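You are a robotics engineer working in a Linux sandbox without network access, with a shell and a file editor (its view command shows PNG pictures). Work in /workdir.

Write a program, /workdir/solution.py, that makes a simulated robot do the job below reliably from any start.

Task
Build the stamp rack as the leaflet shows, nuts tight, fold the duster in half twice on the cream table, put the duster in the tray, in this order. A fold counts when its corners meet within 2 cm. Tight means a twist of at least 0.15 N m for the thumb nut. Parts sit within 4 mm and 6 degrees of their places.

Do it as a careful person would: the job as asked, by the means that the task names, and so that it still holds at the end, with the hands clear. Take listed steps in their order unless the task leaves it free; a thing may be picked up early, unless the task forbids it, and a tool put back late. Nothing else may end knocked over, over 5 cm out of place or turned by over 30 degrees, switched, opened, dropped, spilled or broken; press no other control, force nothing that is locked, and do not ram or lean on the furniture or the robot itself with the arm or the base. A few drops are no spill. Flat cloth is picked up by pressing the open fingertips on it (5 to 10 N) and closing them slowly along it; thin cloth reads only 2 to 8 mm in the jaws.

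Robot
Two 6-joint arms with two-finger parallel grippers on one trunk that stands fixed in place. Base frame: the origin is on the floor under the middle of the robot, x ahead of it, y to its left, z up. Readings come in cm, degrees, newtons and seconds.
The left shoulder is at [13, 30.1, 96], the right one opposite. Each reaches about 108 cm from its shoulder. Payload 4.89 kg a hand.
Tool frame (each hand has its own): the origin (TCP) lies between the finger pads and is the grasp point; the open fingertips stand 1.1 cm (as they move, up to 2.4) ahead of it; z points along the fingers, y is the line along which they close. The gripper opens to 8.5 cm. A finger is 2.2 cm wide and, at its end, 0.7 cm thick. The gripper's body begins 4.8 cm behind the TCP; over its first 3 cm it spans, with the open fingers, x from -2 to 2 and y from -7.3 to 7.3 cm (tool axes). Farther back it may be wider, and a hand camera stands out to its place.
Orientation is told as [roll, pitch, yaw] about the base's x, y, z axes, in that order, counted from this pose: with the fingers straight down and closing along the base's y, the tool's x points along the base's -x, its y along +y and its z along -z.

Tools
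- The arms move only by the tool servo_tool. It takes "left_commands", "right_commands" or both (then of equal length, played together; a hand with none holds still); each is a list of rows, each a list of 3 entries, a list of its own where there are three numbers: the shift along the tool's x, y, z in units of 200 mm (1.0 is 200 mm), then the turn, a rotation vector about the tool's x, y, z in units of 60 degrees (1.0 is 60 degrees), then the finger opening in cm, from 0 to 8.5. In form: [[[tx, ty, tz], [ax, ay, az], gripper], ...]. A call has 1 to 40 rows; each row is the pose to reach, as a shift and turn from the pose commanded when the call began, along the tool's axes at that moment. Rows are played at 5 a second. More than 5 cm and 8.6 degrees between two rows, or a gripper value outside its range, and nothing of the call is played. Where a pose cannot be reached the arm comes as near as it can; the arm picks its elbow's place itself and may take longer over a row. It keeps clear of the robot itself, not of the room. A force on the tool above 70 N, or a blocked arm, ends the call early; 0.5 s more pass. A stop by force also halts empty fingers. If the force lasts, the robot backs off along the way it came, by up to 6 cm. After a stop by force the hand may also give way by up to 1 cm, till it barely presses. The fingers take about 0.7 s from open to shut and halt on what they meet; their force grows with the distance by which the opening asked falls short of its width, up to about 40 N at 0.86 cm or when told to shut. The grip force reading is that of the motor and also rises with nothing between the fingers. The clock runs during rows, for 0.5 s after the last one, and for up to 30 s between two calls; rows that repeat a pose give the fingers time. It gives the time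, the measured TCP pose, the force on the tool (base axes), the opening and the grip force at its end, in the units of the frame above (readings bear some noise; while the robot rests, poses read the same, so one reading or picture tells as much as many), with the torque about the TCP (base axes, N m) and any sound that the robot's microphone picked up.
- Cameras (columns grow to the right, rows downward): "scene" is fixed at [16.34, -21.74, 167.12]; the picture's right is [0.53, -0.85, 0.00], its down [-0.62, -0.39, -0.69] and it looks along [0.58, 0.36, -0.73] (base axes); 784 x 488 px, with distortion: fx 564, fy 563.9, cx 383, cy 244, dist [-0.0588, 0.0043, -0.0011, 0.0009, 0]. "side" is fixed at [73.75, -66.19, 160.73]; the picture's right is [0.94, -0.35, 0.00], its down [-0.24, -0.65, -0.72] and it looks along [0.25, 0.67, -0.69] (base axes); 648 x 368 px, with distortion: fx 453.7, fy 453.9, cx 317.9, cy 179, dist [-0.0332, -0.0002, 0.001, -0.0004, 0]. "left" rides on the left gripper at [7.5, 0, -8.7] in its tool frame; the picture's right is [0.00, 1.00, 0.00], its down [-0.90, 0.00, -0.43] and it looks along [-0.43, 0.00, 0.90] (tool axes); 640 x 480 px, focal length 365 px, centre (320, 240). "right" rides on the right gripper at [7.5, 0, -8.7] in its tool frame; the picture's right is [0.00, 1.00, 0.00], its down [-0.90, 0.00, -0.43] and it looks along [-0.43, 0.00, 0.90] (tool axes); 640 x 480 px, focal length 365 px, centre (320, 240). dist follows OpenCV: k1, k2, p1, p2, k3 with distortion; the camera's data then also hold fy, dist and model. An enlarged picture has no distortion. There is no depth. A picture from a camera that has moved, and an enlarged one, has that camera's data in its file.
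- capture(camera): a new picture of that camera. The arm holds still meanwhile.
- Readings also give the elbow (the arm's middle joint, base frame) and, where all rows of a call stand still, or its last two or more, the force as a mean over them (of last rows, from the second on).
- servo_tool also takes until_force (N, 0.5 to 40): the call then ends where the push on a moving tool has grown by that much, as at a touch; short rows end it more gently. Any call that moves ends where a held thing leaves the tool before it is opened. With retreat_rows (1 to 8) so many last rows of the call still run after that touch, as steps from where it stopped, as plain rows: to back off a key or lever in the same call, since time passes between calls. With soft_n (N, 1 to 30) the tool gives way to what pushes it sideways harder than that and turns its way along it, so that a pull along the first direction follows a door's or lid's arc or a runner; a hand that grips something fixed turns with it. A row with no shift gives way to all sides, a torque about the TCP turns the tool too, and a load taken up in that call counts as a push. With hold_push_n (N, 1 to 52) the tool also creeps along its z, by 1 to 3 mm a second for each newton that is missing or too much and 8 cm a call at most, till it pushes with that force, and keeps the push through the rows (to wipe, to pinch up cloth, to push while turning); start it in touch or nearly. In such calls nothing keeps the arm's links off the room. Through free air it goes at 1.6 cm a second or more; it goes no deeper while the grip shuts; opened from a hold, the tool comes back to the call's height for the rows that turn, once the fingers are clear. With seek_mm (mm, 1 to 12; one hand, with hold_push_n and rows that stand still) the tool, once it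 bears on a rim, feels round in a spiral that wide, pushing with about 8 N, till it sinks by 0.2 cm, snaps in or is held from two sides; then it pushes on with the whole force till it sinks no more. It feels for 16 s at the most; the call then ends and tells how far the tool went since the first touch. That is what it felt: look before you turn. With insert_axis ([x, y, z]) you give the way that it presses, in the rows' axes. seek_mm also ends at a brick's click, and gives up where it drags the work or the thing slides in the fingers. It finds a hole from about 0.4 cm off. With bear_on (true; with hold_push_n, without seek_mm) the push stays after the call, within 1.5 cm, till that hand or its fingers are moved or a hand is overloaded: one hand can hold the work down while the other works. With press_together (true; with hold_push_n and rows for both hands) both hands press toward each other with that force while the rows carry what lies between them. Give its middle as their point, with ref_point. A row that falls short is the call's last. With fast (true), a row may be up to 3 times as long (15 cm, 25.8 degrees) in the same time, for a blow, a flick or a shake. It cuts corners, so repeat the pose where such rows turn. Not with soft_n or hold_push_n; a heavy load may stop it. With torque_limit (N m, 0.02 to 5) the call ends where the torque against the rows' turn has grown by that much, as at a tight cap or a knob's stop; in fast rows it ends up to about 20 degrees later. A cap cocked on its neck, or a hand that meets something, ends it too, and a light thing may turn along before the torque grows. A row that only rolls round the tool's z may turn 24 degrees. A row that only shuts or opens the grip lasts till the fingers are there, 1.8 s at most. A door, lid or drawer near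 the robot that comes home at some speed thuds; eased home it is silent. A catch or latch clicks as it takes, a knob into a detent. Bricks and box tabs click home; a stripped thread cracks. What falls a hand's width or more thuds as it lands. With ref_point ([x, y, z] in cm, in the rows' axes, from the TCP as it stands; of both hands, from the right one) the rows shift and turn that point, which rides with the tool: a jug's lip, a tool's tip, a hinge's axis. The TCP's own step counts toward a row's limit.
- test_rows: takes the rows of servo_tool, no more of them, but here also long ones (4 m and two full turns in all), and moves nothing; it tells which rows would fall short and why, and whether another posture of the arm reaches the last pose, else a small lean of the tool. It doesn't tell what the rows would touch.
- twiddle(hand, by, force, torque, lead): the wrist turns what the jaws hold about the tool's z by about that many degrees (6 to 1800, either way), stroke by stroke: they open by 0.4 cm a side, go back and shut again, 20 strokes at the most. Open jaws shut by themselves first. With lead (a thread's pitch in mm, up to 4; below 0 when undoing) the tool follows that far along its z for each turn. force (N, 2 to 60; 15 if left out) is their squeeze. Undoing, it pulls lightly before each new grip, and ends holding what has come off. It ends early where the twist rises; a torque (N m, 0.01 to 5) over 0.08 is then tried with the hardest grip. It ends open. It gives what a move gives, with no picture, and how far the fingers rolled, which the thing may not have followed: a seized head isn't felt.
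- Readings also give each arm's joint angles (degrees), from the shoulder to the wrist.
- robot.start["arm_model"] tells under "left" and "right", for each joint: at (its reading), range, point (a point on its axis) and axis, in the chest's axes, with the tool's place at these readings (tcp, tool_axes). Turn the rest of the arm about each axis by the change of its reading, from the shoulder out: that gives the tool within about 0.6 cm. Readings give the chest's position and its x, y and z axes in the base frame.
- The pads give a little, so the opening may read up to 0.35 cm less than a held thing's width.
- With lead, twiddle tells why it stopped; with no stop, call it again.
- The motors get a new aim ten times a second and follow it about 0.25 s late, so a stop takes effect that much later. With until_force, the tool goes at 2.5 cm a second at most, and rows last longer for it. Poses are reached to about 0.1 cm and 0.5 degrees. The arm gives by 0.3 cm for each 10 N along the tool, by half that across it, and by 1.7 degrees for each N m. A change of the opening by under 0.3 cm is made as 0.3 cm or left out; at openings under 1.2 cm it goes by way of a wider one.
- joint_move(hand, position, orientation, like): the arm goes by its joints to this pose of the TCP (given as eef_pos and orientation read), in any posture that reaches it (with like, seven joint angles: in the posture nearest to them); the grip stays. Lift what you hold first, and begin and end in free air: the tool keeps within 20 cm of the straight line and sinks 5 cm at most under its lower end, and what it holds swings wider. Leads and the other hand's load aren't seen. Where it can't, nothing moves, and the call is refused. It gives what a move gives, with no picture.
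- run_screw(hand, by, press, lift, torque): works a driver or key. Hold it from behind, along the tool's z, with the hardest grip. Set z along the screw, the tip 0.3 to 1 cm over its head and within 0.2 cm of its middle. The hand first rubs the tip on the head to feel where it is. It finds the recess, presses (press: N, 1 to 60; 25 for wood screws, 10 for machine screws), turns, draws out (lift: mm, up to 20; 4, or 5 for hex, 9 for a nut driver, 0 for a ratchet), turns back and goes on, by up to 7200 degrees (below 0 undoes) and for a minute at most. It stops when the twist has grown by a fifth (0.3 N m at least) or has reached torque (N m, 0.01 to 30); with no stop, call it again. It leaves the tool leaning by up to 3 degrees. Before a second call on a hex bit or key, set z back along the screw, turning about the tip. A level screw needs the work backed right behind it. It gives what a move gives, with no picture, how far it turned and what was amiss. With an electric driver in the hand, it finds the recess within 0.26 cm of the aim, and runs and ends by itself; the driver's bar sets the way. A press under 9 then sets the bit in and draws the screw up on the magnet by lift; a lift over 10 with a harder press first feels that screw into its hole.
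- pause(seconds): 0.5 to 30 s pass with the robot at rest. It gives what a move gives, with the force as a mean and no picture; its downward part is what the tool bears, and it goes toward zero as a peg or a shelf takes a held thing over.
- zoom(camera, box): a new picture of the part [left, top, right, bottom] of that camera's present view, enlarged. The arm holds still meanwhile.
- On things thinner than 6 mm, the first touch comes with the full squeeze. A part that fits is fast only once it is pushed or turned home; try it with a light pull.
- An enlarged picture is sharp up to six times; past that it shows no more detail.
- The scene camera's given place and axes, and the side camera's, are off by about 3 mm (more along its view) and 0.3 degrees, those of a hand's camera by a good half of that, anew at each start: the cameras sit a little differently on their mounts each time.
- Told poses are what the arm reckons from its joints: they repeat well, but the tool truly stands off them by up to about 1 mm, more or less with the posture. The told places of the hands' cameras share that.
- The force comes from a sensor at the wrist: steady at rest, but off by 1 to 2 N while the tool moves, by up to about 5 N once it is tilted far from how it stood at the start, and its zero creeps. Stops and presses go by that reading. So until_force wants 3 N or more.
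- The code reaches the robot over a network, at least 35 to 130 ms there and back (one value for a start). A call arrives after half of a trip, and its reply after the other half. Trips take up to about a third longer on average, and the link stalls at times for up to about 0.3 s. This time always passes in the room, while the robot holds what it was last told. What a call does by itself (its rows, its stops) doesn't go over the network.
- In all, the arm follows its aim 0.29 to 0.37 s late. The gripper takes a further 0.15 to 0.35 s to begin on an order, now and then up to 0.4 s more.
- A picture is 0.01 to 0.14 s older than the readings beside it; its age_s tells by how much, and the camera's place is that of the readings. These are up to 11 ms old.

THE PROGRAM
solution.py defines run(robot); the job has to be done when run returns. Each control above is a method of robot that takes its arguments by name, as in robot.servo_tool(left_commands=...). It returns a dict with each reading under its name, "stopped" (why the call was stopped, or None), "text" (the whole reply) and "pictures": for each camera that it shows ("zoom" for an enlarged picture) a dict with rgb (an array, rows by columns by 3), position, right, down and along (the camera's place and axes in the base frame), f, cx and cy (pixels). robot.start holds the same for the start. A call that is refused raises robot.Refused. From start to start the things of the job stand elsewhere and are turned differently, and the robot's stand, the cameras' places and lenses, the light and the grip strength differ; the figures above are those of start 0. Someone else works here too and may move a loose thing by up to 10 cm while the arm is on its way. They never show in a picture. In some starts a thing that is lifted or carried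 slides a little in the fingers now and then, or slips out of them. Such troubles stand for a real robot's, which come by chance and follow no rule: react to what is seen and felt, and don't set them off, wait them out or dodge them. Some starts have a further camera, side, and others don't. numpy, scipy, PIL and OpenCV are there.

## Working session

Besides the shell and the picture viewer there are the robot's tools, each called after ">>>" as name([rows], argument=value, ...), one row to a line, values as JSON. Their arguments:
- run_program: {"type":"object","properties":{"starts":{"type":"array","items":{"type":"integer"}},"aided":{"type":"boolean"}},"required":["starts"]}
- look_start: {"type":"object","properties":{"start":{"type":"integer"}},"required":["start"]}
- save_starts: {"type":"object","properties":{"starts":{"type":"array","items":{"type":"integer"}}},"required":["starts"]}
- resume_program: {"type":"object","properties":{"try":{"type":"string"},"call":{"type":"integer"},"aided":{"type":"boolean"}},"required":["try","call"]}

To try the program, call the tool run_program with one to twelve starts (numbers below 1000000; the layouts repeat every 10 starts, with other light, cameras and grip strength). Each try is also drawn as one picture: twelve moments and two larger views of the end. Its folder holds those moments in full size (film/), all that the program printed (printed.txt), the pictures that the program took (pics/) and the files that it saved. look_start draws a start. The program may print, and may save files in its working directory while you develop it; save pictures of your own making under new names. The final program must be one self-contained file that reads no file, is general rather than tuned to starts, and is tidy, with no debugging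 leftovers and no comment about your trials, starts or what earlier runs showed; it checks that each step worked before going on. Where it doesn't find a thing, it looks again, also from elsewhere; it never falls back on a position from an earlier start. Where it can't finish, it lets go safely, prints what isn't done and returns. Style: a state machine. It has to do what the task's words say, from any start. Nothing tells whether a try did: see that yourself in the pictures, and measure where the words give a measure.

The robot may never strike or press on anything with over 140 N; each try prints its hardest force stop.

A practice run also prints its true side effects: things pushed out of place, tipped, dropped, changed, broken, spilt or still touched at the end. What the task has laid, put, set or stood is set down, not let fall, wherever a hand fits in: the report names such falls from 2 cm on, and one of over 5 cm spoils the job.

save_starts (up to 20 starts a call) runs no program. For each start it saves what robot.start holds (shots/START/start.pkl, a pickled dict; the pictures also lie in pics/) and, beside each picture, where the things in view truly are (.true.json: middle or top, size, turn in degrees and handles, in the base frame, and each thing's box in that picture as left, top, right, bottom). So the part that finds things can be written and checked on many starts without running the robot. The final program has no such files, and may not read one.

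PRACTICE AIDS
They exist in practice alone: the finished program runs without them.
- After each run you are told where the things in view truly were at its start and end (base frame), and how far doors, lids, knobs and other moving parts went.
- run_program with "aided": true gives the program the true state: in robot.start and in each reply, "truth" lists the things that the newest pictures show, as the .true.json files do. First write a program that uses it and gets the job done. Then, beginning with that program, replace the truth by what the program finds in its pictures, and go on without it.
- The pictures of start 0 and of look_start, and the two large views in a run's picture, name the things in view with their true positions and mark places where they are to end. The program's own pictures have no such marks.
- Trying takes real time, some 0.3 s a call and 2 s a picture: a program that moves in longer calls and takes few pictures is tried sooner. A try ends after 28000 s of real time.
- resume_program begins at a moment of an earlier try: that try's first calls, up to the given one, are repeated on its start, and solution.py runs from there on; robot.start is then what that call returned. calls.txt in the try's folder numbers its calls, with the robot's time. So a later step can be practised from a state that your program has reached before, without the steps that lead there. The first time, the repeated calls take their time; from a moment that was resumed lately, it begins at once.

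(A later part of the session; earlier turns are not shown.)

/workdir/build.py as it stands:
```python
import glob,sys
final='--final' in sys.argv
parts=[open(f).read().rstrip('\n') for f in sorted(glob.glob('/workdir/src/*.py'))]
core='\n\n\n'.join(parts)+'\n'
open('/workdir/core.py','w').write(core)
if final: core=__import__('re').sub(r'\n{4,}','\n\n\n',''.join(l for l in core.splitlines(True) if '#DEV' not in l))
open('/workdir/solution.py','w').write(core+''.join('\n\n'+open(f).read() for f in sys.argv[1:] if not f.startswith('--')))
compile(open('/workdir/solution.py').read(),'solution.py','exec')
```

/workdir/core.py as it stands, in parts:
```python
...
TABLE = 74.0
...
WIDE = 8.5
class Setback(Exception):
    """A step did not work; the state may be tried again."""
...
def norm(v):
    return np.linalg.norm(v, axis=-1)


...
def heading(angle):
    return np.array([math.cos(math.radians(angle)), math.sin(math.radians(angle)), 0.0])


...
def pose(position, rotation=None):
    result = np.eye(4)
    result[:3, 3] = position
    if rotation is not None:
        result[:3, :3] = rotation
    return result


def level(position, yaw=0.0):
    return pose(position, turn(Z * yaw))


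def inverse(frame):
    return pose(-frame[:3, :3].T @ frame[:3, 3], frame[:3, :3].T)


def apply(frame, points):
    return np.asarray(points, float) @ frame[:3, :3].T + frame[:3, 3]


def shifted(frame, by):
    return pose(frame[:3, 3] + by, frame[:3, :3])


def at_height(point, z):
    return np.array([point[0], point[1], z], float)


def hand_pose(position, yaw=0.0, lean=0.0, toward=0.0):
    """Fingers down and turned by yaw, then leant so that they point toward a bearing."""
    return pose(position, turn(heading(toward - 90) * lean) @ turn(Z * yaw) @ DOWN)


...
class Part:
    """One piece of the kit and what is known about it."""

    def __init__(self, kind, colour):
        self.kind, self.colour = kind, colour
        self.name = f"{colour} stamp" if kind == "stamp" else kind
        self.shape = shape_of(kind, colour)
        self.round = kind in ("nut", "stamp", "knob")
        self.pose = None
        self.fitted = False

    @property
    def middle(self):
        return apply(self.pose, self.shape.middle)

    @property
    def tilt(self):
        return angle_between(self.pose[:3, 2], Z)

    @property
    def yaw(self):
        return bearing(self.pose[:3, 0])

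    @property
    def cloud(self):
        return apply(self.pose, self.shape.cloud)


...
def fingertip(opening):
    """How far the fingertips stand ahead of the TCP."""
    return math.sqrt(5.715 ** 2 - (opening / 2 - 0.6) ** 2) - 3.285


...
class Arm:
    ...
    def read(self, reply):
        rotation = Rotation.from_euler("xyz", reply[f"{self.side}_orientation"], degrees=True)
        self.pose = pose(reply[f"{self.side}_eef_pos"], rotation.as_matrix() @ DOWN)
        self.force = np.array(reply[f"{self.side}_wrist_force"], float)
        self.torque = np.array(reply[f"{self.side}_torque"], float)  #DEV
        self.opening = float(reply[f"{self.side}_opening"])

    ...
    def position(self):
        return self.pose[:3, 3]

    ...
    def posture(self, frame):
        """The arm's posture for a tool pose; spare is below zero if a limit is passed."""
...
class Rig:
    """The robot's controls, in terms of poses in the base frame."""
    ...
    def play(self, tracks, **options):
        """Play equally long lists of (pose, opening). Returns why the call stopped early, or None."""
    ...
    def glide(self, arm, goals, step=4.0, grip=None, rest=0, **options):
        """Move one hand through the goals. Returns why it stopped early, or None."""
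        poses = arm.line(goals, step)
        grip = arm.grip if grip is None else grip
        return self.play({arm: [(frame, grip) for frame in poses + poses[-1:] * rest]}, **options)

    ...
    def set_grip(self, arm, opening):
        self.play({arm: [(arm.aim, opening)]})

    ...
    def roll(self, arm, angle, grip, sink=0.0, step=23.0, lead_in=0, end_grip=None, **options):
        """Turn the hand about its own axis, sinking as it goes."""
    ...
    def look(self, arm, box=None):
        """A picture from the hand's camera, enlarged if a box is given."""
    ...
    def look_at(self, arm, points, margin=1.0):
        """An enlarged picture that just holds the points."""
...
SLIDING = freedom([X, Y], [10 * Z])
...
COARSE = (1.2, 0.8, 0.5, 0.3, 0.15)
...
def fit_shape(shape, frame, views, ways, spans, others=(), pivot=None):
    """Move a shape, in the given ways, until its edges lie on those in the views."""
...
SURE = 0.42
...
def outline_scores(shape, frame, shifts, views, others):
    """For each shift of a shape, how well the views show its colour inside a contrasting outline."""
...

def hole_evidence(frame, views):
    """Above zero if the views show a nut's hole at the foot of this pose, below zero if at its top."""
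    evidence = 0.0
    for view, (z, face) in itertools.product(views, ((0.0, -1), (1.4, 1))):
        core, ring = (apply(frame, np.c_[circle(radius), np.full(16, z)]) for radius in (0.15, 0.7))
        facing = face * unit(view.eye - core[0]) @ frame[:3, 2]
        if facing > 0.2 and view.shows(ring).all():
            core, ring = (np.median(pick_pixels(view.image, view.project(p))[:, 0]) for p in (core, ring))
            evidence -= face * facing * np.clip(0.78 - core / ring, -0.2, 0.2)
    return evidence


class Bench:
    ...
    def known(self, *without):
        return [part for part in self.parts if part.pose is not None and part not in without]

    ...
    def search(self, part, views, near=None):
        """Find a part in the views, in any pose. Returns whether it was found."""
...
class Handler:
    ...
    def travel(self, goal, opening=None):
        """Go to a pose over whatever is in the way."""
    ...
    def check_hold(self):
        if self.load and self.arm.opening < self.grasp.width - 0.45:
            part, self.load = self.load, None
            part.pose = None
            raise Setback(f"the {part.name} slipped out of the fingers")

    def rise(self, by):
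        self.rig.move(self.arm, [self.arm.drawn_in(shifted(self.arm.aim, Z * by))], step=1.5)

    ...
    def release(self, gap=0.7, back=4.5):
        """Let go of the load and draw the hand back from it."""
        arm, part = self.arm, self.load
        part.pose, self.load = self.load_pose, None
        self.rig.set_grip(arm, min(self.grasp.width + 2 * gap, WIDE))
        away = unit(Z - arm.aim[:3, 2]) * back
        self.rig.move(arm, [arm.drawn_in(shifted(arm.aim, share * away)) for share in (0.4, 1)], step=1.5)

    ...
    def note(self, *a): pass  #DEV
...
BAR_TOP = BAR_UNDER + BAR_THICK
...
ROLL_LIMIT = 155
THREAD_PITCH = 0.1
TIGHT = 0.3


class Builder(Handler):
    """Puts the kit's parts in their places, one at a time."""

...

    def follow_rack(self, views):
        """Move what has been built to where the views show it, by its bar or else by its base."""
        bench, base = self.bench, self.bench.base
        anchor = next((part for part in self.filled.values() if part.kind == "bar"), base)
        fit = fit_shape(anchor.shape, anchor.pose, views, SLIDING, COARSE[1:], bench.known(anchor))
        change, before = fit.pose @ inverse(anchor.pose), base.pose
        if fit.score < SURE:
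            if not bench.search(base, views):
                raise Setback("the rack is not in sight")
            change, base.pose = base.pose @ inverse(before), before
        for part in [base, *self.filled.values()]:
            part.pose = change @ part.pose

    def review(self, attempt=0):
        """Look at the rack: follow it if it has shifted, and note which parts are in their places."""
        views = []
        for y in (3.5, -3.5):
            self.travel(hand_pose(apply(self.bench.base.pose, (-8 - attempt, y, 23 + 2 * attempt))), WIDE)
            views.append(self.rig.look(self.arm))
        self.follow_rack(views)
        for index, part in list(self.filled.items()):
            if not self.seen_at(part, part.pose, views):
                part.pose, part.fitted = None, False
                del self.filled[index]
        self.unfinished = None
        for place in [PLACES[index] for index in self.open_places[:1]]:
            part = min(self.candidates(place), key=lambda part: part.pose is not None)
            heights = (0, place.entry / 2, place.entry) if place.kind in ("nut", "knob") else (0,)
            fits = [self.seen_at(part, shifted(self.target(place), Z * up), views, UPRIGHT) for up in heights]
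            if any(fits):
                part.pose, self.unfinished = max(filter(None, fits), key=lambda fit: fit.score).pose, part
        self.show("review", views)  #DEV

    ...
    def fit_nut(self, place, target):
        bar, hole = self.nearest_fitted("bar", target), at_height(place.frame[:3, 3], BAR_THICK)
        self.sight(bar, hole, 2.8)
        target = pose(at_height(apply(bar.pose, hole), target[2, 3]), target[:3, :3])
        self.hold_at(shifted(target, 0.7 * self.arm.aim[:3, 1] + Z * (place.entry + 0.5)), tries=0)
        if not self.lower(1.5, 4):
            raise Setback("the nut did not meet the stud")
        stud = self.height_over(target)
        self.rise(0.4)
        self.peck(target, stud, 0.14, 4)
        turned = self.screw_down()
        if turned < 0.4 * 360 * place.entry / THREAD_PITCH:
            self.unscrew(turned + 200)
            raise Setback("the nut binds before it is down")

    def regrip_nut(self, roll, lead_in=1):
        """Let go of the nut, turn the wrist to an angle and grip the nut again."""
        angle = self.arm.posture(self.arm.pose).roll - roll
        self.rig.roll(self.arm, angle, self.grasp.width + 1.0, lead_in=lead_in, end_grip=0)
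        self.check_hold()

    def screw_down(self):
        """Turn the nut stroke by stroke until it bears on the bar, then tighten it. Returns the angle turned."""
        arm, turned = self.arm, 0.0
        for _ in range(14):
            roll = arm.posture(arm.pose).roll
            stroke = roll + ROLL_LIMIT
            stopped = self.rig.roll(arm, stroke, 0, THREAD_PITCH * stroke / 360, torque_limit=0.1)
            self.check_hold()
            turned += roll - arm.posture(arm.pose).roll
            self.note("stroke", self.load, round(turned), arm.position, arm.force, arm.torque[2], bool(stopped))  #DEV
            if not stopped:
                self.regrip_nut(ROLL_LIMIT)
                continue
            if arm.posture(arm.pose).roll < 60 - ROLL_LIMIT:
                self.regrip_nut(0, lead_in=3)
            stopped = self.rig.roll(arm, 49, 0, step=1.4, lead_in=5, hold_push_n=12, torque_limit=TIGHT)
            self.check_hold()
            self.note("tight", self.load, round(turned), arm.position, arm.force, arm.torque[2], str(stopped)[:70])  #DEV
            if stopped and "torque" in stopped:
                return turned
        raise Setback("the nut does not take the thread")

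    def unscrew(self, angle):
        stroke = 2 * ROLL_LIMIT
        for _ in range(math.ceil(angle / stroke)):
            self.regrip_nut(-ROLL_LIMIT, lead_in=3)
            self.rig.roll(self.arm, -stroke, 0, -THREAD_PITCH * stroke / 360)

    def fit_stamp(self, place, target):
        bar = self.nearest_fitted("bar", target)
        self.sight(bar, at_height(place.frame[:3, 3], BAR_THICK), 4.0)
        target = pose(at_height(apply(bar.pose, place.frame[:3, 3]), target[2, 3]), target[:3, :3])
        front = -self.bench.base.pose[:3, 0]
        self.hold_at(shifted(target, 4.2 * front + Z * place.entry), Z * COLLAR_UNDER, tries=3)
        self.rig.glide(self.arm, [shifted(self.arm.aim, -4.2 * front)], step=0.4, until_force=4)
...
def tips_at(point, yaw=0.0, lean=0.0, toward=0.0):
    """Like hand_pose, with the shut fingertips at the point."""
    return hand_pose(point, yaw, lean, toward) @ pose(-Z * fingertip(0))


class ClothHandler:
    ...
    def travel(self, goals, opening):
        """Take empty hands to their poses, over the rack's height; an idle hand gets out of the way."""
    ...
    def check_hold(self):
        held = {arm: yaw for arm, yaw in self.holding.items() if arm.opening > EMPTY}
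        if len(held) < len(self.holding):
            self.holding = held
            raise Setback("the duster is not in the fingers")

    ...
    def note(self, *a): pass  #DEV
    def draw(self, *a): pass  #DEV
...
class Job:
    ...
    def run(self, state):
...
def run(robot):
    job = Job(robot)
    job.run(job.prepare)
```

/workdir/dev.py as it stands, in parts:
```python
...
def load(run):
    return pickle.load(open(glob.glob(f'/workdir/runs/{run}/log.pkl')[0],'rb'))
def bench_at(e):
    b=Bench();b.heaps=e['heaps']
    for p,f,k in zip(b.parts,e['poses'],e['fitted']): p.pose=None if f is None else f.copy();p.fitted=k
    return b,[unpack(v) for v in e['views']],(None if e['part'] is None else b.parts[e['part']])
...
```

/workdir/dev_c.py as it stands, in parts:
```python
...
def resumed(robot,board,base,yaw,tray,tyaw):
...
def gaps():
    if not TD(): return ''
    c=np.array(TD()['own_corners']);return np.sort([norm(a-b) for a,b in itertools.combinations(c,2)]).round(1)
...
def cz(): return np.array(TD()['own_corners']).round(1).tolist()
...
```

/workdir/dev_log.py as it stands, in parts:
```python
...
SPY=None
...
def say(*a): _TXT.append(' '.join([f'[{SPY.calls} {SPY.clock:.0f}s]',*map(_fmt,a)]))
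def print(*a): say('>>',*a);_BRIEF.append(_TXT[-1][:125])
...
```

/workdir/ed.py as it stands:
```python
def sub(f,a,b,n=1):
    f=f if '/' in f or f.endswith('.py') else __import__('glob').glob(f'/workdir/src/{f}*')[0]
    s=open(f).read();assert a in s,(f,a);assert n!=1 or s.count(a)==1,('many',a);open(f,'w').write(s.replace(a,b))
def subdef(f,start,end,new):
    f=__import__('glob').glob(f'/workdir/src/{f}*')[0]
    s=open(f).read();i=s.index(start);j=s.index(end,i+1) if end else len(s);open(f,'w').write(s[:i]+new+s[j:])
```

```bash
cd /workdir; cat > dev_t.py <<'E'
def main(robot):
    rig=Rig(robot);a=rig.left;a.grip=0.
    def R(): return a.posture(a.pose).roll
    def st(l):
        robot.capture(camera='scene');T={t['name']+str(round(t['centre'][2])):t for t in SPY.truth}
        _bi.print(l,f'roll {R():.0f} z {a.position[2]:.2f} T {a.torque[2]:.2f}',*[f"{k[:12]} {t['yaw']}" for k,t in T.items() if k in('stamp rack base75','slotted bar85','thumb nut86')])
    st('start')
    s=rig.roll(a,R()+155,0,0.086,8,torque_limit=0.1);st('seated')
    z0=a.position[2]
    for sign,push in ((1,8),(-1,8),(1,5),(-1,5)):
        rig.roll(a,R(),3.45,a.position[2]-z0-0.25,lead_in=5);rest=a.torque[2];st('open')
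        rig.set_grip(a,0);out=[f'{a.torque[2]-rest:.2f}']
        for k in range(14):
            rig.roll(a,5*sign,0,step=2.5,lead_in=4*(k==0),hold_push_n=push,bear_on=True);out.append(f'{R():.0f}:{a.torque[2]-rest:.2f}/{a.force[2]:.0f}/{a.position[2]-z0:.2f}')
            if sign>0 and a.torque[2]-rest>0.27 or sign<0 and k>5 and abs(a.torque[2]-rest)<.08: break
        _bi.print(' '.join(out));st('done')
E
python3 build.py dev_log.py dev_c.py dev_t.py
```

```text
(no output)
```

>>> resume_program(try="054_start190", call=135, aided=true)

```text
start 190: the program ran to its end; ended at 249 s after 1 calls; force stops 0; side effects: sr nut1 is still touched; picture: runs/060_start190/film.png
truly, at the start (base frame, cm): stamp rack base middle [90.7, 48.0, 75.1], turned -90.0 degrees; small ink pad middle [90.5, 68.0, 74.8], turned -90.0 degrees; rack post middle [81.5, 69.0, 80.0], turned -90.0 degrees; rack post middle [81.5, 51.0, 80.0], turned -90.0 degrees; slotted bar middle [67.5, 60.0, 76.9], turned -90.0 degrees; round stamp middle [80.5, 60.0, 78.5], turned -90.0 degrees; round stamp middle [73.7, 43.9, 76.9], turned -76.0 degrees; round stamp middle [80.5, 64.6, 78.5], turned -90.0 degrees; thumb nut middle [83.6, 73.4, 74.7], turned -115.0 degrees; thumb nut middle [62.2, 51.2, 74.7], turned -169.0 degrees; stamp knob middle [87.6, 62.7, 75.1], turned -34.0 degrees; stamp knob middle [74.0, 60.0, 76.7], turned 90.0 degrees; stamp knob middle [76.1, 52.8, 76.7], turned -120.0 degrees; duster middle [82.4, 24.0, 75.9], its own corners [[76.5, 17.2, 74.1], [73.1, 26.1, 75.0], [86.7, 27.1, 74.1], [90.4, 15.4, 74.1]], 32% lying open; cream table top [98.5, 29.0, 74.0], turned -90.0 degrees; duster tray top [82.2, -10.0, 74.4], turned -65.0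 degrees
truly, at the end (base frame, cm): stamp rack base middle [90.4, 48.4, 75.1], turned -90.0 degrees; small ink pad middle [90.4, 48.4, 76.4], turned -90.0 degrees; rack post middle [90.4, 57.2, 80.2], turned -90.0 degrees; rack post middle [90.4, 39.6, 80.2], turned -92.0 degrees; slotted bar middle [90.2, 48.4, 84.7], turned -90.0 degrees; round stamp middle [80.5, 60.0, 78.5], turned -90.0 degrees; round stamp middle [73.7, 43.9, 76.9], turned -76.0 degrees; round stamp middle [80.5, 64.6, 78.5], turned -90.0 degrees; thumb nut middle [83.6, 73.4, 74.7], turned -115.0 degrees; thumb nut middle [90.4, 39.6, 85.7], turned -13.0 degrees; stamp knob middle [87.6, 62.7, 75.1], turned -34.0 degrees; stamp knob middle [74.0, 60.0, 76.7], turned 90.0 degrees; stamp knob middle [76.1, 52.8, 76.7], turned -120.0 degrees; duster middle [82.4, 24.0, 75.9], its own corners [[76.5, 17.2, 74.1], [73.1, 26.1, 75.0], [86.7, 27.1, 74.1], [90.4, 15.4, 74.1]], 32% lying open; cream table top [98.5, 29.0, 74.0], turned -90.0 degrees; duster tray top [82.2, -10.0, 74.4], turned -65.0 degrees
 (most recent call last):
  File "solution.py", line 2953, in run
    try: main(SPY)
         ~~~~^^^^^
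  File "solution.py", line 3028, in main
    st('start')
    ~~^^^^^^^^^
  File "solution.py", line 3026, in st
    robot.capture(camera='scene');T={t['name']+str(round(t['centre'][2])):t for t in SPY.truth}
                                                         ~^^^^^^^^^^
KeyError: 'centre'

[1 248s] >> END real 2 pics 1
```

```bash
cd /workdir; sed -i "s/:t for t in SPY.truth}/:t for t in SPY.truth if 'centre' in t}/" dev_t.py; python3 build.py dev_log.py dev_c.py dev_t.py
```

```text
(no output)
```

>>> resume_program(try="054_start190", call=135, aided=true)

```text
start 190: the program ran to its end; ended at 282 s after 26 calls; force stops 0; side effects: sr nut1 is still touched; picture: runs/061_start190/film.png
truly, at the start (base frame, cm): stamp rack base middle [90.7, 48.0, 75.1], turned -90.0 degrees; small ink pad middle [90.5, 68.0, 74.8], turned -90.0 degrees; rack post middle [81.5, 69.0, 80.0], turned -90.0 degrees; rack post middle [81.5, 51.0, 80.0], turned -90.0 degrees; slotted bar middle [67.5, 60.0, 76.9], turned -90.0 degrees; round stamp middle [80.5, 60.0, 78.5], turned -90.0 degrees; round stamp middle [73.7, 43.9, 76.9], turned -76.0 degrees; round stamp middle [80.5, 64.6, 78.5], turned -90.0 degrees; thumb nut middle [83.6, 73.4, 74.7], turned -115.0 degrees; thumb nut middle [62.2, 51.2, 74.7], turned -169.0 degrees; stamp knob middle [87.6, 62.7, 75.1], turned -34.0 degrees; stamp knob middle [74.0, 60.0, 76.7], turned 90.0 degrees; stamp knob middle [76.1, 52.8, 76.7], turned -120.0 degrees; duster middle [82.4, 24.0, 75.9], its own corners [[76.5, 17.2, 74.1], [73.1, 26.1, 75.0], [86.7, 27.1, 74.1], [90.4, 15.4, 74.1]], 32% lying open; cream table top [98.5, 29.0, 74.0], turned -90.0 degrees; duster tray top [82.2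, -10.0, 74.4], turned -65.0 degrees
truly, at the end (base frame, cm): stamp rack base middle [90.4, 48.4, 75.1], turned -91.0 degrees; small ink pad middle [90.3, 48.4, 76.4], turned -91.0 degrees; rack post middle [90.2, 57.2, 80.2], turned -91.0 degrees; rack post middle [90.4, 39.6, 80.2], turned -91.0 degrees; slotted bar middle [90.0, 48.4, 84.7], turned -89.0 degrees; round stamp middle [80.5, 60.0, 78.5], turned -90.0 degrees; round stamp middle [73.7, 43.9, 76.9], turned -76.0 degrees; round stamp middle [80.5, 64.6, 78.5], turned -90.0 degrees; thumb nut middle [83.6, 73.4, 74.7], turned -115.0 degrees; thumb nut middle [90.4, 39.6, 85.7], turned -155.0 degrees; stamp knob middle [87.6, 62.7, 75.1], turned -34.0 degrees; stamp knob middle [74.0, 60.0, 76.7], turned 90.0 degrees; stamp knob middle [76.1, 52.8, 76.7], turned -120.0 degrees; duster middle [82.4, 24.0, 75.9], its own corners [[76.5, 17.2, 74.1], [73.1, 26.1, 75.0], [86.7, 27.1, 74.1], [90.4, 15.4, 74.1]], 32% lying open; cream table top [98.5, 29.0, 74.0], turned -90.0 degrees; duster tray top [82.2, -10.0, 74.4], turned -65.0 degrees
start roll 155 z 87.73 T 0.03 stamp rack b -90.0 slotted bar8 -90.0 thumb nut86 -13.0
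seated roll -7 z 87.69 T -0.10 stamp rack b -91.0 slotted bar8 -89.0 thumb nut86 -170.0
open roll 1 z 87.89 T 0.00 stamp rack b -91.0 slotted bar8 -90.0 thumb nut86 -171.0
-0.01 -4:0.12/8/0.19 -9:0.17/8/0.19 -14:0.18/8/0.16 -19:0.08/6/0.14 -24:0.17/7/0.10 -29:0.23/8/0.07 -33:0.29/8/0.06
done roll -33 z 87.75 T 0.29 stamp rack b -91.0 slotted bar8 -92.0 thumb nut86 171.0
open roll -1 z 87.49 T -0.01 stamp rack b -91.0 slotted bar8 -90.0 thumb nut86 173.0
0.00 3:-0.23/6/-0.20 9:-0.18/8/-0.21 14:-0.13/8/-0.21 19:-0.12/7/-0.21 24:-0.07/8/-0.21 29:-0.04/7/-0.21 34:-0.03/9/-0.21
done roll 34 z 87.48 T -0.04 stamp rack b -91.0 slotted bar8 -89.0 thumb nut86 -155.0
osition[2]-z0-0.25,lead_in=5);rest=a.torque[2];st('open')
    ~~~~~~~~^^^^^^^^^^^^^^^^^^^^^^^^^^^^^^^^^^^^^^^^^^^^
  File "solution.py", line 576, in roll
    stopped = self.servo({arm: rows}, **options)
  File "solution.py", line 490, in servo
    raise Setback(f"a move was refused: {refusal}") from refusal
<run_path>.Setback: a move was refused: row 6 steps farther than a row can; nothing moved

[25 282s] >> END real 111 pics 6
```

```bash
cd /workdir; export PYTHONPATH=$PYTHONPATH:/workdir; python3 - <<'E'
from ed import *
sub('20','''        self.torque = np.array(reply[f"{self.side}_torque"], float)  #DEV
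''','''        self.torque = np.array(reply[f"{self.side}_torque"], float)
''')
sub('20','''    @property
    def unloaded(self):''','''    @property
    def roll(self):
        """The angle of the last joint."""
        return self.posture(self.pose).roll

    @property
    def unloaded(self):''')
sub('70','''THREAD_PITCH = 0.1
TIGHT = 0.3
''','''THREAD_PITCH = 0.1
# The angle through which a nut runs down its stud before it nears the bar.
FREE_RUN = 2050
# The twist (N m) to try for with each fresh grip on a nut; all are above the 0.15 that counts as tight.
TWISTS = (0.26, 0.23, 0.19)
''')
sub('70','''        turned = self.screw_down()
        if turned < 0.4 * 360 * place.entry / THREAD_PITCH:''','''        turned = self.screw_down(FREE_RUN)
        if turned < 0.55 * FREE_RUN:''')
subdef('70','    def regrip_nut(','    def unscrew(','''    def regrip_nut(self, roll, lead_in=1):
        """Let go of the nut, turn the wrist to an angle and grip the nut again."""
        self.rig.roll(self.arm, self.arm.roll - roll, self.grasp.width + 1.0, lead_in=lead_in, end_grip=0)
        self.check_hold()

    def screw_down(self, free_run):
        """Turn the nut stroke by stroke, slowly once past its free run, and tighten it. Returns the angle turned."""
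        arm, turned, twists = self.arm, 0.0, list(TWISTS)
        while twists:
            if turned > 2 * FREE_RUN:
                raise Setback("the nut does not take the thread")
            if arm.roll < 30 - ROLL_LIMIT:
                self.regrip_nut(ROLL_LIMIT)
            roll = arm.roll
            stroke, step = (free_run - turned, 23) if turned < free_run - 30 else (2 * ROLL_LIMIT, 8)
            stroke = min(stroke, roll + ROLL_LIMIT)
            bears = self.rig.roll(arm, stroke, 0, THREAD_PITCH * stroke / 360, step, torque_limit=0.1)
            self.check_hold()
            turned += roll - arm.roll
            self.note("stroke", self.load, round(turned), arm.position, arm.force, arm.torque[2], bool(bears))  #DEV
            if bears and self.tighten(twists.pop(0)):
                return turned
        self.release(gap=0.5, back=5.0)
        raise Setback("the nut does not get tight")

    def tighten(self, twist):
        """Grip the nut afresh and turn it bit by bit. Returns whether it comes to bear the twist.

        A push keeps the rack from turning along. The fingertips stay off the bar, whose friction would count as twist.
        """
        arm, on_bar = self.arm, TABLE + BAR_TOP + fingertip(self.grasp.width)
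        self.rig.roll(arm, min(arm.roll + 40, 0), self.grasp.width + 1.0, lead_in=5)
        self.rise(max(on_bar + 0.55 - arm.position[2], 0))
        idle = arm.torque[2]
        self.rig.set_grip(arm, 0)
        for lead_in in [4] + [0] * 17:
            self.rig.roll(arm, 5, 0, step=2.5, lead_in=lead_in, hold_push_n=8, bear_on=True)
            self.check_hold()
            self.note("tight", self.load, round(arm.roll), arm.position[2] - on_bar, arm.force, arm.torque[2] - idle)  #DEV
            if arm.position[2] < on_bar + 0.15:
                break
            if arm.torque[2] - idle > twist:
                return True
        return False

''')
sub('70','''            self.screw_down()
''','''            self.screw_down(0)
''')
subdef('70','    def follow_rack(','    def review(','''    def follow_rack(self, views):
        """Move what has been built to where the views show it, by its bar or else by its base."""
        bench, built = self.bench, [self.bench.base, *self.filled.values()]
        anchor = next((part for part in built if part.kind == "bar"), bench.base)
        fit = fit_shape(anchor.shape, anchor.pose, views, SLIDING, COARSE[1:], bench.known(anchor))
        if fit.score < SURE and not self.filled and bench.search(bench.base, views):
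            return
        if fit.score < SURE:
            fit = max(fit, *fits_nearby(anchor.shape, anchor.pose, views, bench.known(*built)),
                      key=lambda fit: fit.score)
        self.note("rack", anchor, fit.score, fit.pose[:3, 3] - anchor.pose[:3, 3])  #DEV
        if fit.score < SURE - 0.08:
            raise Setback("the rack is not in sight")
        change = fit.pose @ inverse(anchor.pose)
        for part in built:
            part.pose = change @ part.pose

''')
sub('40','''def hole_evidence(''','''def fits_nearby(shape, frame, views, others):
    """The likeliest fits of a shape that may have been slid by a hand's width and turned a little."""
    steps = np.arange(-12, 12.1, 0.6)
    shifts, found = np.array(list(itertools.product(steps, steps, [0]))), []
    for yaw in range(-30, 31, 3):
        turned = frame @ level((0, 0, 0), yaw)
        scores = outline_scores(shape, turned, shifts, views, others)
        found.append((scores.max(), shifted(turned, shifts[scores.argmax()])))
    found.sort(key=lambda entry: -entry[0])
    return [fit_shape(shape, guess, views, SLIDING, COARSE, others) for _, guess in found[:5]]


def hole_evidence(''')
E
python3 build.py; cat > tmp/fr.py <<'E'
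import sys;sys.path.insert(0,'/workdir')
from dev import *
from multiprocessing import Pool
def f(run):
    L=load(run);out=[];rng=np.random.default_rng(int(run[-3:]))
    for n,e in enumerate(L):
        if e['label']!='review': continue
        for k in range(3):
            b,views,_=bench_at(e)
            B=Builder.__new__(Builder);B.bench=b;B.filled={i:p for i,p in enumerate(b.parts) if p.fitted and p is not b.base}
            if not B.filled: break
            true=b.base.pose.copy();m=b.base.middle
            d=heading(rng.uniform(0,360))*(1.7,5,9.5)[k];ch=level(m+d,rng.uniform(-20,20))@pose(-m)
            for p in [b.base,*B.filled.values()]: p.pose=ch@p.pose
            sc=[];B.note=lambda l,p,s,*a: sc.append(s)
            t=time.process_time()
            try: B.follow_rack(views);r=''
            except Setback: r='LOST'
            out.append(f'{len(B.filled)}:{sc[0]:.2f}/{norm(apply(b.base.pose,b.base.shape.hull)-apply(true,b.base.shape.hull)).max():.1f}{r}')
    return run+' '+' '.join(out)+f' t{time.process_time()-t:.1f}'
runs=[p.split('/')[-2] for p in sorted(glob.glob('/workdir/runs/047*/log.pkl'))+sorted(glob.glob('/workdir/runs/043*/log.pkl'))]
with Pool(4) as P:
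    for r in P.map(f,runs): print(r)
E
nproc; python3 tmp/fr.py
```

```text
2
047_start160 5:0.83/0.0 5:0.83/0.0 5:0.83/0.0 6:0.80/0.0 6:0.80/0.0 6:0.32/12.1LOST 12:0.58/0.0 12:0.58/0.0 12:0.37/5.0 t0.6
047_start161 5:0.76/0.0 5:0.49/5.0 5:0.76/0.0 6:0.71/0.0 6:0.71/0.0 6:0.71/0.0 7:0.63/0.0 7:0.43/5.0 7:0.63/0.0 12:0.52/0.0 12:0.52/0.0 12:0.21/12.9LOST t0.6
047_start162 5:0.81/0.0 5:0.81/0.0 5:0.81/0.0 6:0.78/0.0 6:0.78/0.0 6:0.78/0.0 12:0.55/0.0 12:0.55/0.0 12:0.33/10.4LOST t0.6
047_start163 5:0.76/0.0 5:0.76/0.0 5:0.76/0.0 5:0.77/0.0 5:0.77/0.0 5:0.77/0.0 5:0.77/0.0 5:0.77/0.0 5:0.76/0.0 6:0.75/0.0 6:0.74/0.0 6:0.51/5.0 12:0.55/0.0 12:0.55/0.0 12:0.34/5.0 t0.6
047_start164 5:0.82/0.0 5:0.82/0.0 5:0.82/0.0 6:0.81/0.0 6:0.81/0.0 6:0.81/0.0 10:0.65/0.0 10:0.65/0.0 10:0.64/0.0 12:0.56/0.0 12:0.56/0.0 12:0.31/10.5LOST t0.5
047_start165 5:0.78/0.0 5:0.78/0.0 5:0.78/0.0 6:0.72/0.0 6:0.72/0.0 6:0.72/0.0 12:0.53/0.0 12:0.53/0.0 12:0.30/12.1LOST t0.6
047_start166 5:0.78/0.0 5:0.78/0.0 5:0.58/5.0 6:0.73/0.0 6:0.73/0.0 6:0.73/0.0 10:0.61/0.0 10:0.61/0.0 10:0.61/0.0 10:0.60/0.0 10:0.60/0.0 10:0.60/0.0 11:0.57/0.0 11:0.57/0.0 11:0.57/0.0 11:0.56/0.0 11:0.56/0.0 11:0.56/0.0 12:0.50/0.0 12:0.50/0.0 12:0.50/0.0 t0.6
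047_start167 5:0.77/0.0 5:0.76/0.0 5:0.77/0.0 6:0.72/0.0 6:0.72/0.0 6:0.72/0.0 6:0.73/0.0 6:0.73/0.0 6:0.21/11.3LOST 12:0.52/0.0 12:0.52/0.0 12:0.52/0.0 t0.5
047_start168 5:0.78/0.2 5:0.52/5.2 5:0.78/0.2 6:0.73/0.0 6:0.73/0.0 6:0.73/0.0 12:0.51/0.0 12:0.51/0.0 12:0.51/0.0 t0.6
047_start169 2:0.77/0.0 2:0.77/0.0 2:0.77/0.0 4:0.86/0.0 4:0.86/0.0 4:0.86/0.0 5:0.81/0.0 5:0.81/0.0 5:0.81/0.0 5:0.82/0.0 5:0.82/0.0 5:0.82/0.0 5:0.82/0.0 5:0.82/0.0 5:0.63/5.0 5:0.83/0.0 5:0.83/0.0 5:0.83/0.0 6:0.79/0.0 6:0.79/0.0 6:0.79/0.0 12:0.57/0.0 12:0.57/0.0 12:0.57/0.0 t0.7
047_start170 5:0.78/0.0 5:0.78/0.0 5:0.78/0.0 6:0.74/0.0 6:0.74/0.0 6:0.50/5.0 12:0.55/0.0 12:0.54/0.0 12:0.31/12.4LOST t0.6
047_start171 5:0.82/0.0 5:0.82/0.0 5:0.82/0.0 6:0.78/0.0 6:0.78/0.0 6:0.78/0.0 12:0.58/0.0 12:0.58/0.0 12:0.58/0.0 t0.5
043_start150 5:0.84/0.0 5:0.84/0.0 5:0.84/0.0 6:0.79/0.2 6:0.79/0.2 6:0.79/0.2 12:0.56/0.0 12:0.56/0.0 12:0.40/5.0 t0.6
043_start151 5:0.80/0.0 5:0.80/0.0 5:0.31/9.7LOST 6:0.78/0.0 6:0.78/0.0 6:0.54/5.0 7:0.69/0.0 7:0.69/0.0 7:0.69/0.0 12:0.54/0.0 12:0.54/0.0 12:0.37/5.0 t0.6
043_start152 5:0.85/0.0 5:0.85/0.0 5:0.33/11.7LOST 6:0.81/0.0 6:0.81/0.0 6:0.56/5.0 8:0.72/0.0 8:0.71/0.0 8:0.71/0.0 12:0.57/0.0 12:0.57/0.0 12:0.35/5.0 t0.6
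043_start153 5:0.83/0.0 5:0.83/0.0 5:0.83/0.0 5:0.83/0.0 5:0.83/0.0 5:0.83/0.0 6:0.79/0.0 6:0.79/0.0 6:0.78/0.0 12:0.58/0.0 12:0.57/0.0 12:0.24/10.2LOST t0.6
043_start154 4:0.87/0.0 4:0.87/0.0 4:0.87/0.0 5:0.85/0.0 5:0.85/0.0 5:0.85/0.0 6:0.82/0.0 6:0.82/0.0 6:0.82/0.0 10:0.66/0.0 10:0.66/0.0 10:0.44/5.0 10:0.64/0.0 10:0.64/0.0 10:0.64/0.0 12:0.59/0.0 12:0.59/0.0 12:0.28/9.8LOST t0.6
043_start155 5:0.82/0.0 5:0.82/0.0 5:0.82/0.0 6:0.79/0.0 6:0.79/0.0 6:0.55/5.0 12:0.57/0.0 12:0.57/0.0 12:0.37/5.0 t0.5
043_start156 5:0.81/0.0 5:0.81/0.0 5:0.81/0.0 6:0.75/0.0 6:0.75/0.0 6:0.75/0.0 12:0.54/0.0 12:0.54/0.0 12:0.53/0.0 t0.6
043_start157 4:0.77/1.3 4:0.77/1.3 4:0.77/1.3 4:0.79/0.0 4:0.79/0.0 4:0.79/0.0 6:0.73/0.0 6:0.73/0.0 6:0.55/5.0 12:0.54/0.0 12:0.54/0.0 12:0.17/10.3LOST t0.6
043_start158 5:0.60/0.0 5:0.60/0.0 5:0.59/0.0 6:0.63/0.0 6:0.62/0.0 6:0.31/12.5LOST 11:0.46/0.0 11:0.46/0.0 11:0.46/0.0 11:0.46/0.0 11:0.46/0.0 11:0.46/0.0 11:0.48/0.0 11:0.48/0.0 11:0.48/0.0 12:0.45/0.0 12:0.45/0.0 12:0.45/0.0 t0.6
043_start159 5:0.78/0.0 5:0.78/0.0 5:0.78/0.0 6:0.76/0.0 6:0.76/0.0 6:0.57/5.0 12:0.52/0.0 12:0.52/0.0 12:0.52/0.0 t0.4
```

```bash
cd /workdir; export PYTHONPATH=$PYTHONPATH:/workdir; python3 - <<'E'
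from ed import *
subdef('70','    def follow_rack(','        for index, part in list(self.filled.items()):','''    def follow_rack(self, views):
        """Move what has been built to where the views show its bar, or else its base. Returns how far that is."""
        bench, built = self.bench, [self.bench.base, *self.filled.values()]
        anchor = next((part for part in built if part.kind == "bar"), bench.base)
        before = anchor.cloud
        fit = fit_shape(anchor.shape, anchor.pose, views, SLIDING, COARSE[1:], bench.known(anchor))
        for other in fits_nearby(anchor.shape, anchor.pose, views, bench.known(*built)):
            fit = other if other.score > fit.score + 0.03 else fit
        self.note("rack", anchor, fit.score, fit.pose[:3, 3] - anchor.pose[:3, 3])  #DEV
        if fit.score > SURE - 0.08 * bool(self.filled):
            change = fit.pose @ inverse(anchor.pose)
            for part in built:
                part.pose = change @ part.pose
        elif self.filled or not bench.search(anchor, views):
            raise Setback("the rack is not in sight")
        return norm(anchor.cloud - before).max()

    def look_at_rack(self, attempt):
        """Two views of the rack from its front, farther off at each attempt; the hand follows it if it has shifted."""
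        for _ in range(3):
            views = []
            for y in (3.5, -3.5):
                self.travel(hand_pose(apply(self.bench.base.pose, (-8 - attempt, y, 23 + 2 * attempt))), WIDE)
                views.append(self.rig.look(self.arm))
            if self.follow_rack(views) < 3:
                break
        return views

    def review(self, attempt=0):
        """Note which parts are in their places, and whether the next one has been left half in."""
        views = self.look_at_rack(attempt)
''')
E
python3 build.py; sed -i 's/try: B.follow_rack(views);r=/try: B.follow_rack(views)>3 and B.follow_rack(views);r=/; s/{sc\[0\]:.2f}/{sc[-1]:.2f}/' tmp/fr.py; python3 tmp/fr.py > tmp/fr.txt; tr ' ' '\n' < tmp/fr.txt | grep -c '/0\.[012]$';  tr ' ' '\n' < tmp/fr.txt | grep '/' | grep -v '/0\.[012]$' | tr '\n' ' '
```

```text
254
6:0.31/12.1LOST 12:0.21/12.9LOST 12:0.31/10.4LOST 12:0.31/10.5LOST 12:0.30/12.1LOST 6:0.18/11.3LOST 12:0.31/12.4LOST 5:0.30/9.7LOST 5:0.33/11.7LOST 12:0.24/10.2LOST 12:0.26/9.8LOST 4:0.78/1.3 4:0.78/1.3 4:0.78/1.3 12:0.17/10.3LOST 6:0.30/12.5LOST 
```

```bash
cd /workdir; cat > dev_t.py <<'E'
def main(robot):
    J=resumed(robot,(74.5,55),(91.5,40.4),10,(78.1,-15.1),-103);F=J.folder;a=F.right;rig=F.rig
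    def st(l):
        F.travel({a:hand_pose((72,-20,TABLE+14))},WIDE);F.draw(rig.look(a),None);_bi.print(l,cz(),gaps()[-1])
    st('start')
    c=np.array(cz()).mean(0);inw=heading(-13+45)
    F.draw(rig.look_at(a,[c],4),None)
    def at(s,h): return tips_at(at_height(c+s*inw,TABLE+0.4+h),32-90)
    robot.pause(seconds=10);st('wait')
    for n,force in ((8,8),(30,8),(20,20)):
        F.travel({a:at(4.5,5)},0.);rig.glide(a,[at(4.5,0.7),at(0.9,0.5)],1.0)
        rig.play({a:[(a.aim,0.)]*n},hold_push_n=force);say(a.force,a.tip);rig.glide(a,[at(0.9,6)])
        st(f'pressed {n} {force}');F.draw(rig.look_at(a,[c],4),None)
    robot.pause(seconds=10);st('wait')
E
python3 build.py dev_log.py dev_c.py dev_t.py
```

```text
(no output)
```

>>> resume_program(try="054_start186", call=529, aided=true)

```text
start 186: the program ran to its end; ended at 1042 s after 30 calls; force stops 0; side effects: none; picture: runs/062_start186/film.png
truly, at the start (base frame, cm): stamp rack base middle [92.4, 40.3, 75.1], turned -77.0 degrees; small ink pad middle [91.9, 64.5, 74.8], turned -65.0 degrees; rack post middle [81.5, 64.0, 80.0], turned -90.0 degrees; rack post middle [81.5, 46.0, 80.0], turned -90.0 degrees; slotted bar middle [67.5, 55.0, 76.9], turned -90.0 degrees; round stamp middle [80.5, 55.0, 78.5], turned -90.0 degrees; round stamp middle [69.5, 72.3, 76.9], turned 36.0 degrees; round stamp middle [80.5, 59.6, 78.5], turned -90.0 degrees; thumb nut middle [75.0, 64.5, 76.3], turned 90.0 degrees; thumb nut middle [77.7, 35.4, 74.7], turned -25.0 degrees; stamp knob middle [76.5, 72.7, 75.1], turned 9.0 degrees; stamp knob middle [74.0, 55.0, 76.7], turned 90.0 degrees; stamp knob middle [90.6, 69.9, 75.2], turned -154.0 degrees; duster middle [83.9, 16.7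, 75.8], its own corners [[79.1, 6.0, 74.1], [74.8, 15.0, 74.7], [89.9, 22.7, 74.1], [93.0, 15.7, 74.1]], 31% lying open; cream table top [98.5, 24.0, 74.0], turned -90.0 degrees; duster tray top [78.1, -15.1, 74.4], turned -103.0 degrees
truly, at the end (base frame, cm): stamp rack base middle [91.5, 40.4, 75.1], turned -80.0 degrees; small ink pad middle [91.4, 40.4, 76.4], turned -80.0 degrees; rack post middle [90.0, 49.0, 80.2], turned -83.0 degrees; rack post middle [92.9, 31.7, 80.2], turned -82.0 degrees; slotted bar middle [91.3, 40.4, 84.7], turned -80.0 degrees; round stamp middle [90.7, 45.3, 83.2], turned -77.0 degrees; round stamp middle [91.5, 40.5, 83.2], turned -83.0 degrees; round stamp middle [92.3, 35.6, 83.2], turned -77.0 degrees; thumb nut middle [90.0, 49.0, 85.7], turned 67.0 degrees; thumb nut middle [92.9, 31.7, 85.7], turned -32.0 degrees; stamp knob middle [90.7, 45.3, 86.4], turned 80.0 degrees; stamp knob middle [91.5, 40.5, 86.4], turned -4.0 degrees; stamp knob middle [92.3, 35.6, 86.4], turned -88.0 degrees; duster middle [76.9, -17.7, 74.8], its own corners [[69.3, -24.5, 74.6], [69.7, -24.3, 74.6], [69.9, -24.5, 74.5], [69.5, -24.1, 76.2]], 27% lying open; cream table top [98.5, 24.0, 74.0], turned -90.0 degrees; duster tray top [78.1, -15.1, 74.4], turned -103.0 degrees
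start [[73.5, -22.3, 74.6], [73.9, -21.9, 74.6], [74.1, -22.1, 74.5], [74.1, -21.9, 76.4]] 1.9
wait [[73.5, -22.3, 74.6], [73.9, -21.9, 74.6], [74.1, -22.1, 74.5], [74.1, -21.9, 76.4]] 1.9
pressed 8 8 [[71.0, -23.8, 74.7], [71.5, -23.4, 74.6], [71.7, -23.6, 74.5], [71.2, -23.3, 76.2]] 1.8
pressed 30 8 [[69.4, -24.5, 74.7], [69.9, -24.1, 74.6], [70.1, -24.4, 74.5], [69.7, -24.0, 76.2]] 1.8
pressed 20 20 [[69.3, -24.5, 74.6], [69.7, -24.3, 74.6], [69.9, -24.5, 74.5], [69.5, -24.1, 76.2]] 1.8
wait [[69.3, -24.5, 74.6], [69.7, -24.3, 74.6], [69.9, -24.5, 74.5], [69.5, -24.1, 76.2]] 1.8
[30 1042s] >> END real 149 pics 10
```

```bash
cd /workdir; cut -c1-150 runs/062_start186/log.txt; python3 cs.py -3 062_186:0,1,4
```

```text
[2 969s] #0 - ([[73.5, -22.3, 74.6], [73.9, -21.9, 74.6], [74.1, -22.1, 74.5], [74.1, -21.9, 76.4]], 0.27)
[3 969s] #1 - ([[73.5, -22.3, 74.6], [73.9, -21.9, 74.6], [74.1, -22.1, 74.5], [74.1, -21.9, 76.4]], 0.27)
[6 982s] #2 - ([[73.5, -22.3, 74.6], [73.9, -21.9, 74.6], [74.1, -22.1, 74.5], [74.1, -21.9, 76.4]], 0.27)
[9 990s] [ 0.8 -0.2  7. ] [ 74.74 -21.58  74.82]
[12 995s] #3 - ([[71.0, -23.8, 74.7], [71.5, -23.4, 74.6], [71.7, -23.6, 74.5], [71.2, -23.3, 76.2]], 0.27)
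[13 995s] #4 - ([[71.0, -23.8, 74.7], [71.5, -23.4, 74.6], [71.7, -23.6, 74.5], [71.2, -23.3, 76.2]], 0.27)
[16 1008s] [0.  0.  8.8] [ 74.75 -21.58  74.73]
[19 1013s] #5 - ([[69.4, -24.5, 74.7], [69.9, -24.1, 74.6], [70.1, -24.4, 74.5], [69.7, -24.0, 76.2]], 0.26)
[20 1013s] #6 - ([[69.4, -24.5, 74.7], [69.9, -24.1, 74.6], [70.1, -24.4, 74.5], [69.7, -24.0, 76.2]], 0.26)
[23 1025s] [ 0.5  0.9 19. ] [ 74.82 -21.57  74.72]
[26 1030s] #7 - ([[69.3, -24.5, 74.6], [69.7, -24.3, 74.6], [69.9, -24.5, 74.5], [69.5, -24.1, 76.2]], 0.27)
[27 1030s] #8 - ([[69.3, -24.5, 74.6], [69.7, -24.3, 74.6], [69.9, -24.5, 74.5], [69.5, -24.1, 76.2]], 0.27)
[30 1042s] #9 - ([[69.3, -24.5, 74.6], [69.7, -24.3, 74.6], [69.9, -24.5, 74.5], [69.5, -24.1, 76.2]], 0.27)
[30 1042s] >> END real 149 pics 10
```

View /workdir/tmp/a.png

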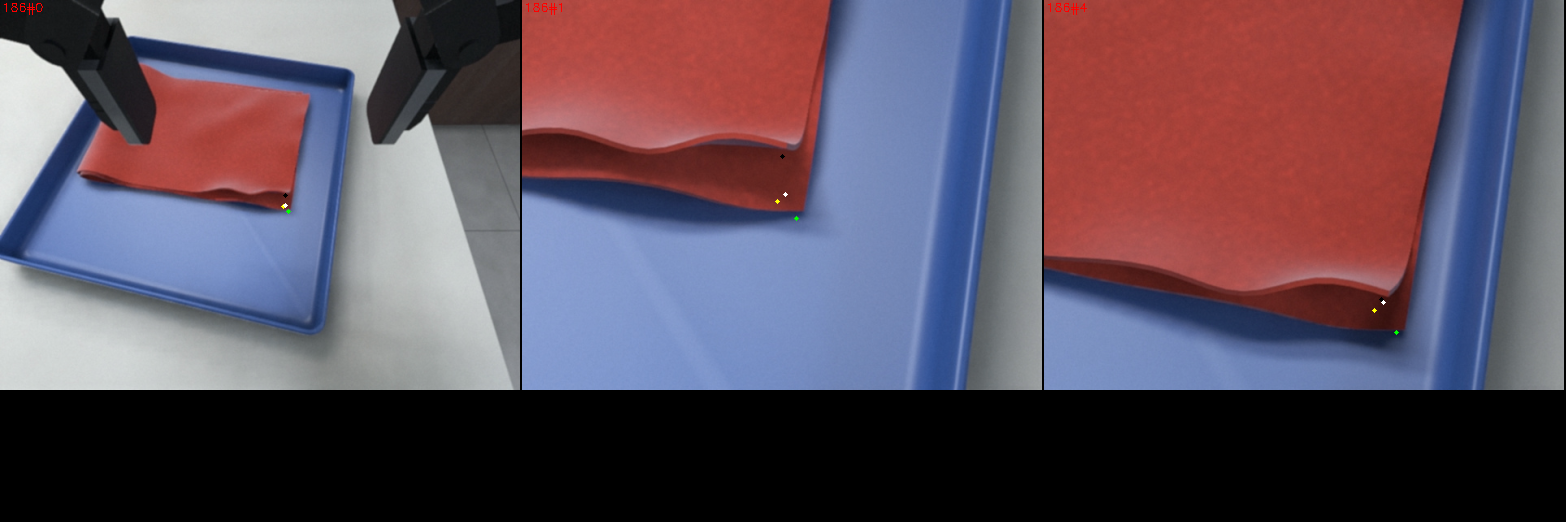

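```bash
cd /workdir; cat > dev_t.py <<'E'
def main(robot):
    J=resumed(robot,(74.5,55),(91.5,40.4),10,(78.1,-15.1),-103);F=J.folder;a=F.right;rig=F.rig
    def st(l):
        F.travel({a:hand_pose((72,-20,TABLE+14))},WIDE);F.draw(rig.look(a),None);_bi.print(l,cz(),gaps()[-1])
    st('start')
    inw=heading(-13+45)
    def at(s,h): return tips_at(at_height(c+s*inw,TABLE+0.4+h),32-90)
    for n,force,s in ((8,8,0.6),(30,20,0.6),(20,20,2.0)):
        c=np.array(cz()).mean(0)
        F.travel({a:at(s+1,5)},0.);rig.glide(a,[at(s+1,2.0),at(s,1.0),at(s,0.7)],1.0)
        rig.play({a:[(a.aim,0.)]*n},hold_push_n=force);say(a.force,a.tip);F.draw(rig.look(a),None);rig.glide(a,[at(s,6)])
        st(f'pressed {n} {force}');F.draw(rig.look_at(a,[c],4),None)
    robot.pause(seconds=10);st('wait')
    for yaw,back,h in ((-13,14,5),(32,14,5)):
        eye=at_height(c,TABLE+h+5)-back*heading(yaw)
        F.travel({a:hand_pose(at_height(c,TABLE+7)-back*heading(yaw),yaw)},WIDE);F.draw(rig.look(a),None)
E
python3 build.py dev_log.py dev_c.py dev_t.py
```

```text
(no output)
```

>>> resume_program(try="054_start186", call=529, aided=true)

```text
start 186: the program ran to its end; ended at 1034 s after 33 calls; force stops 0; side effects: none; picture: runs/063_start186/film.png
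truly, at the start (base frame, cm): stamp rack base middle [92.4, 40.3, 75.1], turned -77.0 degrees; small ink pad middle [91.9, 64.5, 74.8], turned -65.0 degrees; rack post middle [81.5, 64.0, 80.0], turned -90.0 degrees; rack post middle [81.5, 46.0, 80.0], turned -90.0 degrees; slotted bar middle [67.5, 55.0, 76.9], turned -90.0 degrees; round stamp middle [80.5, 55.0, 78.5], turned -90.0 degrees; round stamp middle [69.5, 72.3, 76.9], turned 36.0 degrees; round stamp middle [80.5, 59.6, 78.5], turned -90.0 degrees; thumb nut middle [75.0, 64.5, 76.3], turned 90.0 degrees; thumb nut middle [77.7, 35.4, 74.7], turned -25.0 degrees; stamp knob middle [76.5, 72.7, 75.1], turned 9.0 degrees; stamp knob middle [74.0, 55.0, 76.7], turned 90.0 degrees; stamp knob middle [90.6, 69.9, 75.2], turned -154.0 degrees; duster middle [83.9, 16.7, 75.8], its own corners [[79.1, 6.0, 74.1], [74.8, 15.0, 74.7], [89.9, 22.7, 74.1], [93.0, 15.7, 74.1]], 31% lying open; cream table top [98.5, 24.0, 74.0], turned -90.0 degrees; duster tray top [78.1, -15.1, 74.4], turned -103.0 degrees
truly, at the end (base frame, cm): stamp rack base middle [91.5, 40.4, 75.1], turned -80.0 degrees; small ink pad middle [91.4, 40.4, 76.4], turned -80.0 degrees; rack post middle [90.0, 49.0, 80.2], turned -83.0 degrees; rack post middle [92.9, 31.7, 80.2], turned -82.0 degrees; slotted bar middle [91.3, 40.4, 84.7], turned -80.0 degrees; round stamp middle [90.7, 45.3, 83.2], turned -77.0 degrees; round stamp middle [91.5, 40.5, 83.2], turned -83.0 degrees; round stamp middle [92.3, 35.6, 83.2], turned -77.0 degrees; thumb nut middle [90.0, 49.0, 85.7], turned 67.0 degrees; thumb nut middle [92.9, 31.7, 85.7], turned -32.0 degrees; stamp knob middle [90.7, 45.3, 86.4], turned 80.0 degrees; stamp knob middle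 [91.5, 40.5, 86.4], turned -4.0 degrees; stamp knob middle [92.3, 35.6, 86.4], turned -88.0 degrees; duster middle [80.9, -14.9, 74.8], its own corners [[73.7, -22.4, 74.7], [74.1, -22.0, 74.6], [74.3, -22.2, 74.5], [74.1, -22.0, 76.2]], 27% lying open; cream table top [98.5, 24.0, 74.0], turned -90.0 degrees; duster tray top [78.1, -15.1, 74.4], turned -103.0 degrees
start [[73.5, -22.3, 74.6], [73.9, -21.9, 74.6], [74.1, -22.1, 74.5], [74.1, -21.9, 76.4]] 1.9
pressed 8 8 [[73.6, -22.4, 74.7], [74.0, -22.0, 74.6], [74.2, -22.2, 74.5], [74.1, -22.0, 76.3]] 1.8
pressed 30 20 [[73.6, -22.5, 74.7], [74.1, -22.0, 74.6], [74.3, -22.2, 74.5], [74.1, -22.0, 76.2]] 1.7
pressed 20 20 [[73.7, -22.4, 74.7], [74.1, -22.0, 74.6], [74.3, -22.2, 74.5], [74.1, -22.0, 76.2]] 1.7
wait [[73.7, -22.4, 74.7], [74.1, -22.0, 74.6], [74.3, -22.2, 74.5], [74.1, -22.0, 76.2]] 1.7
[33 1034s] >> END real 153 pics 13
```

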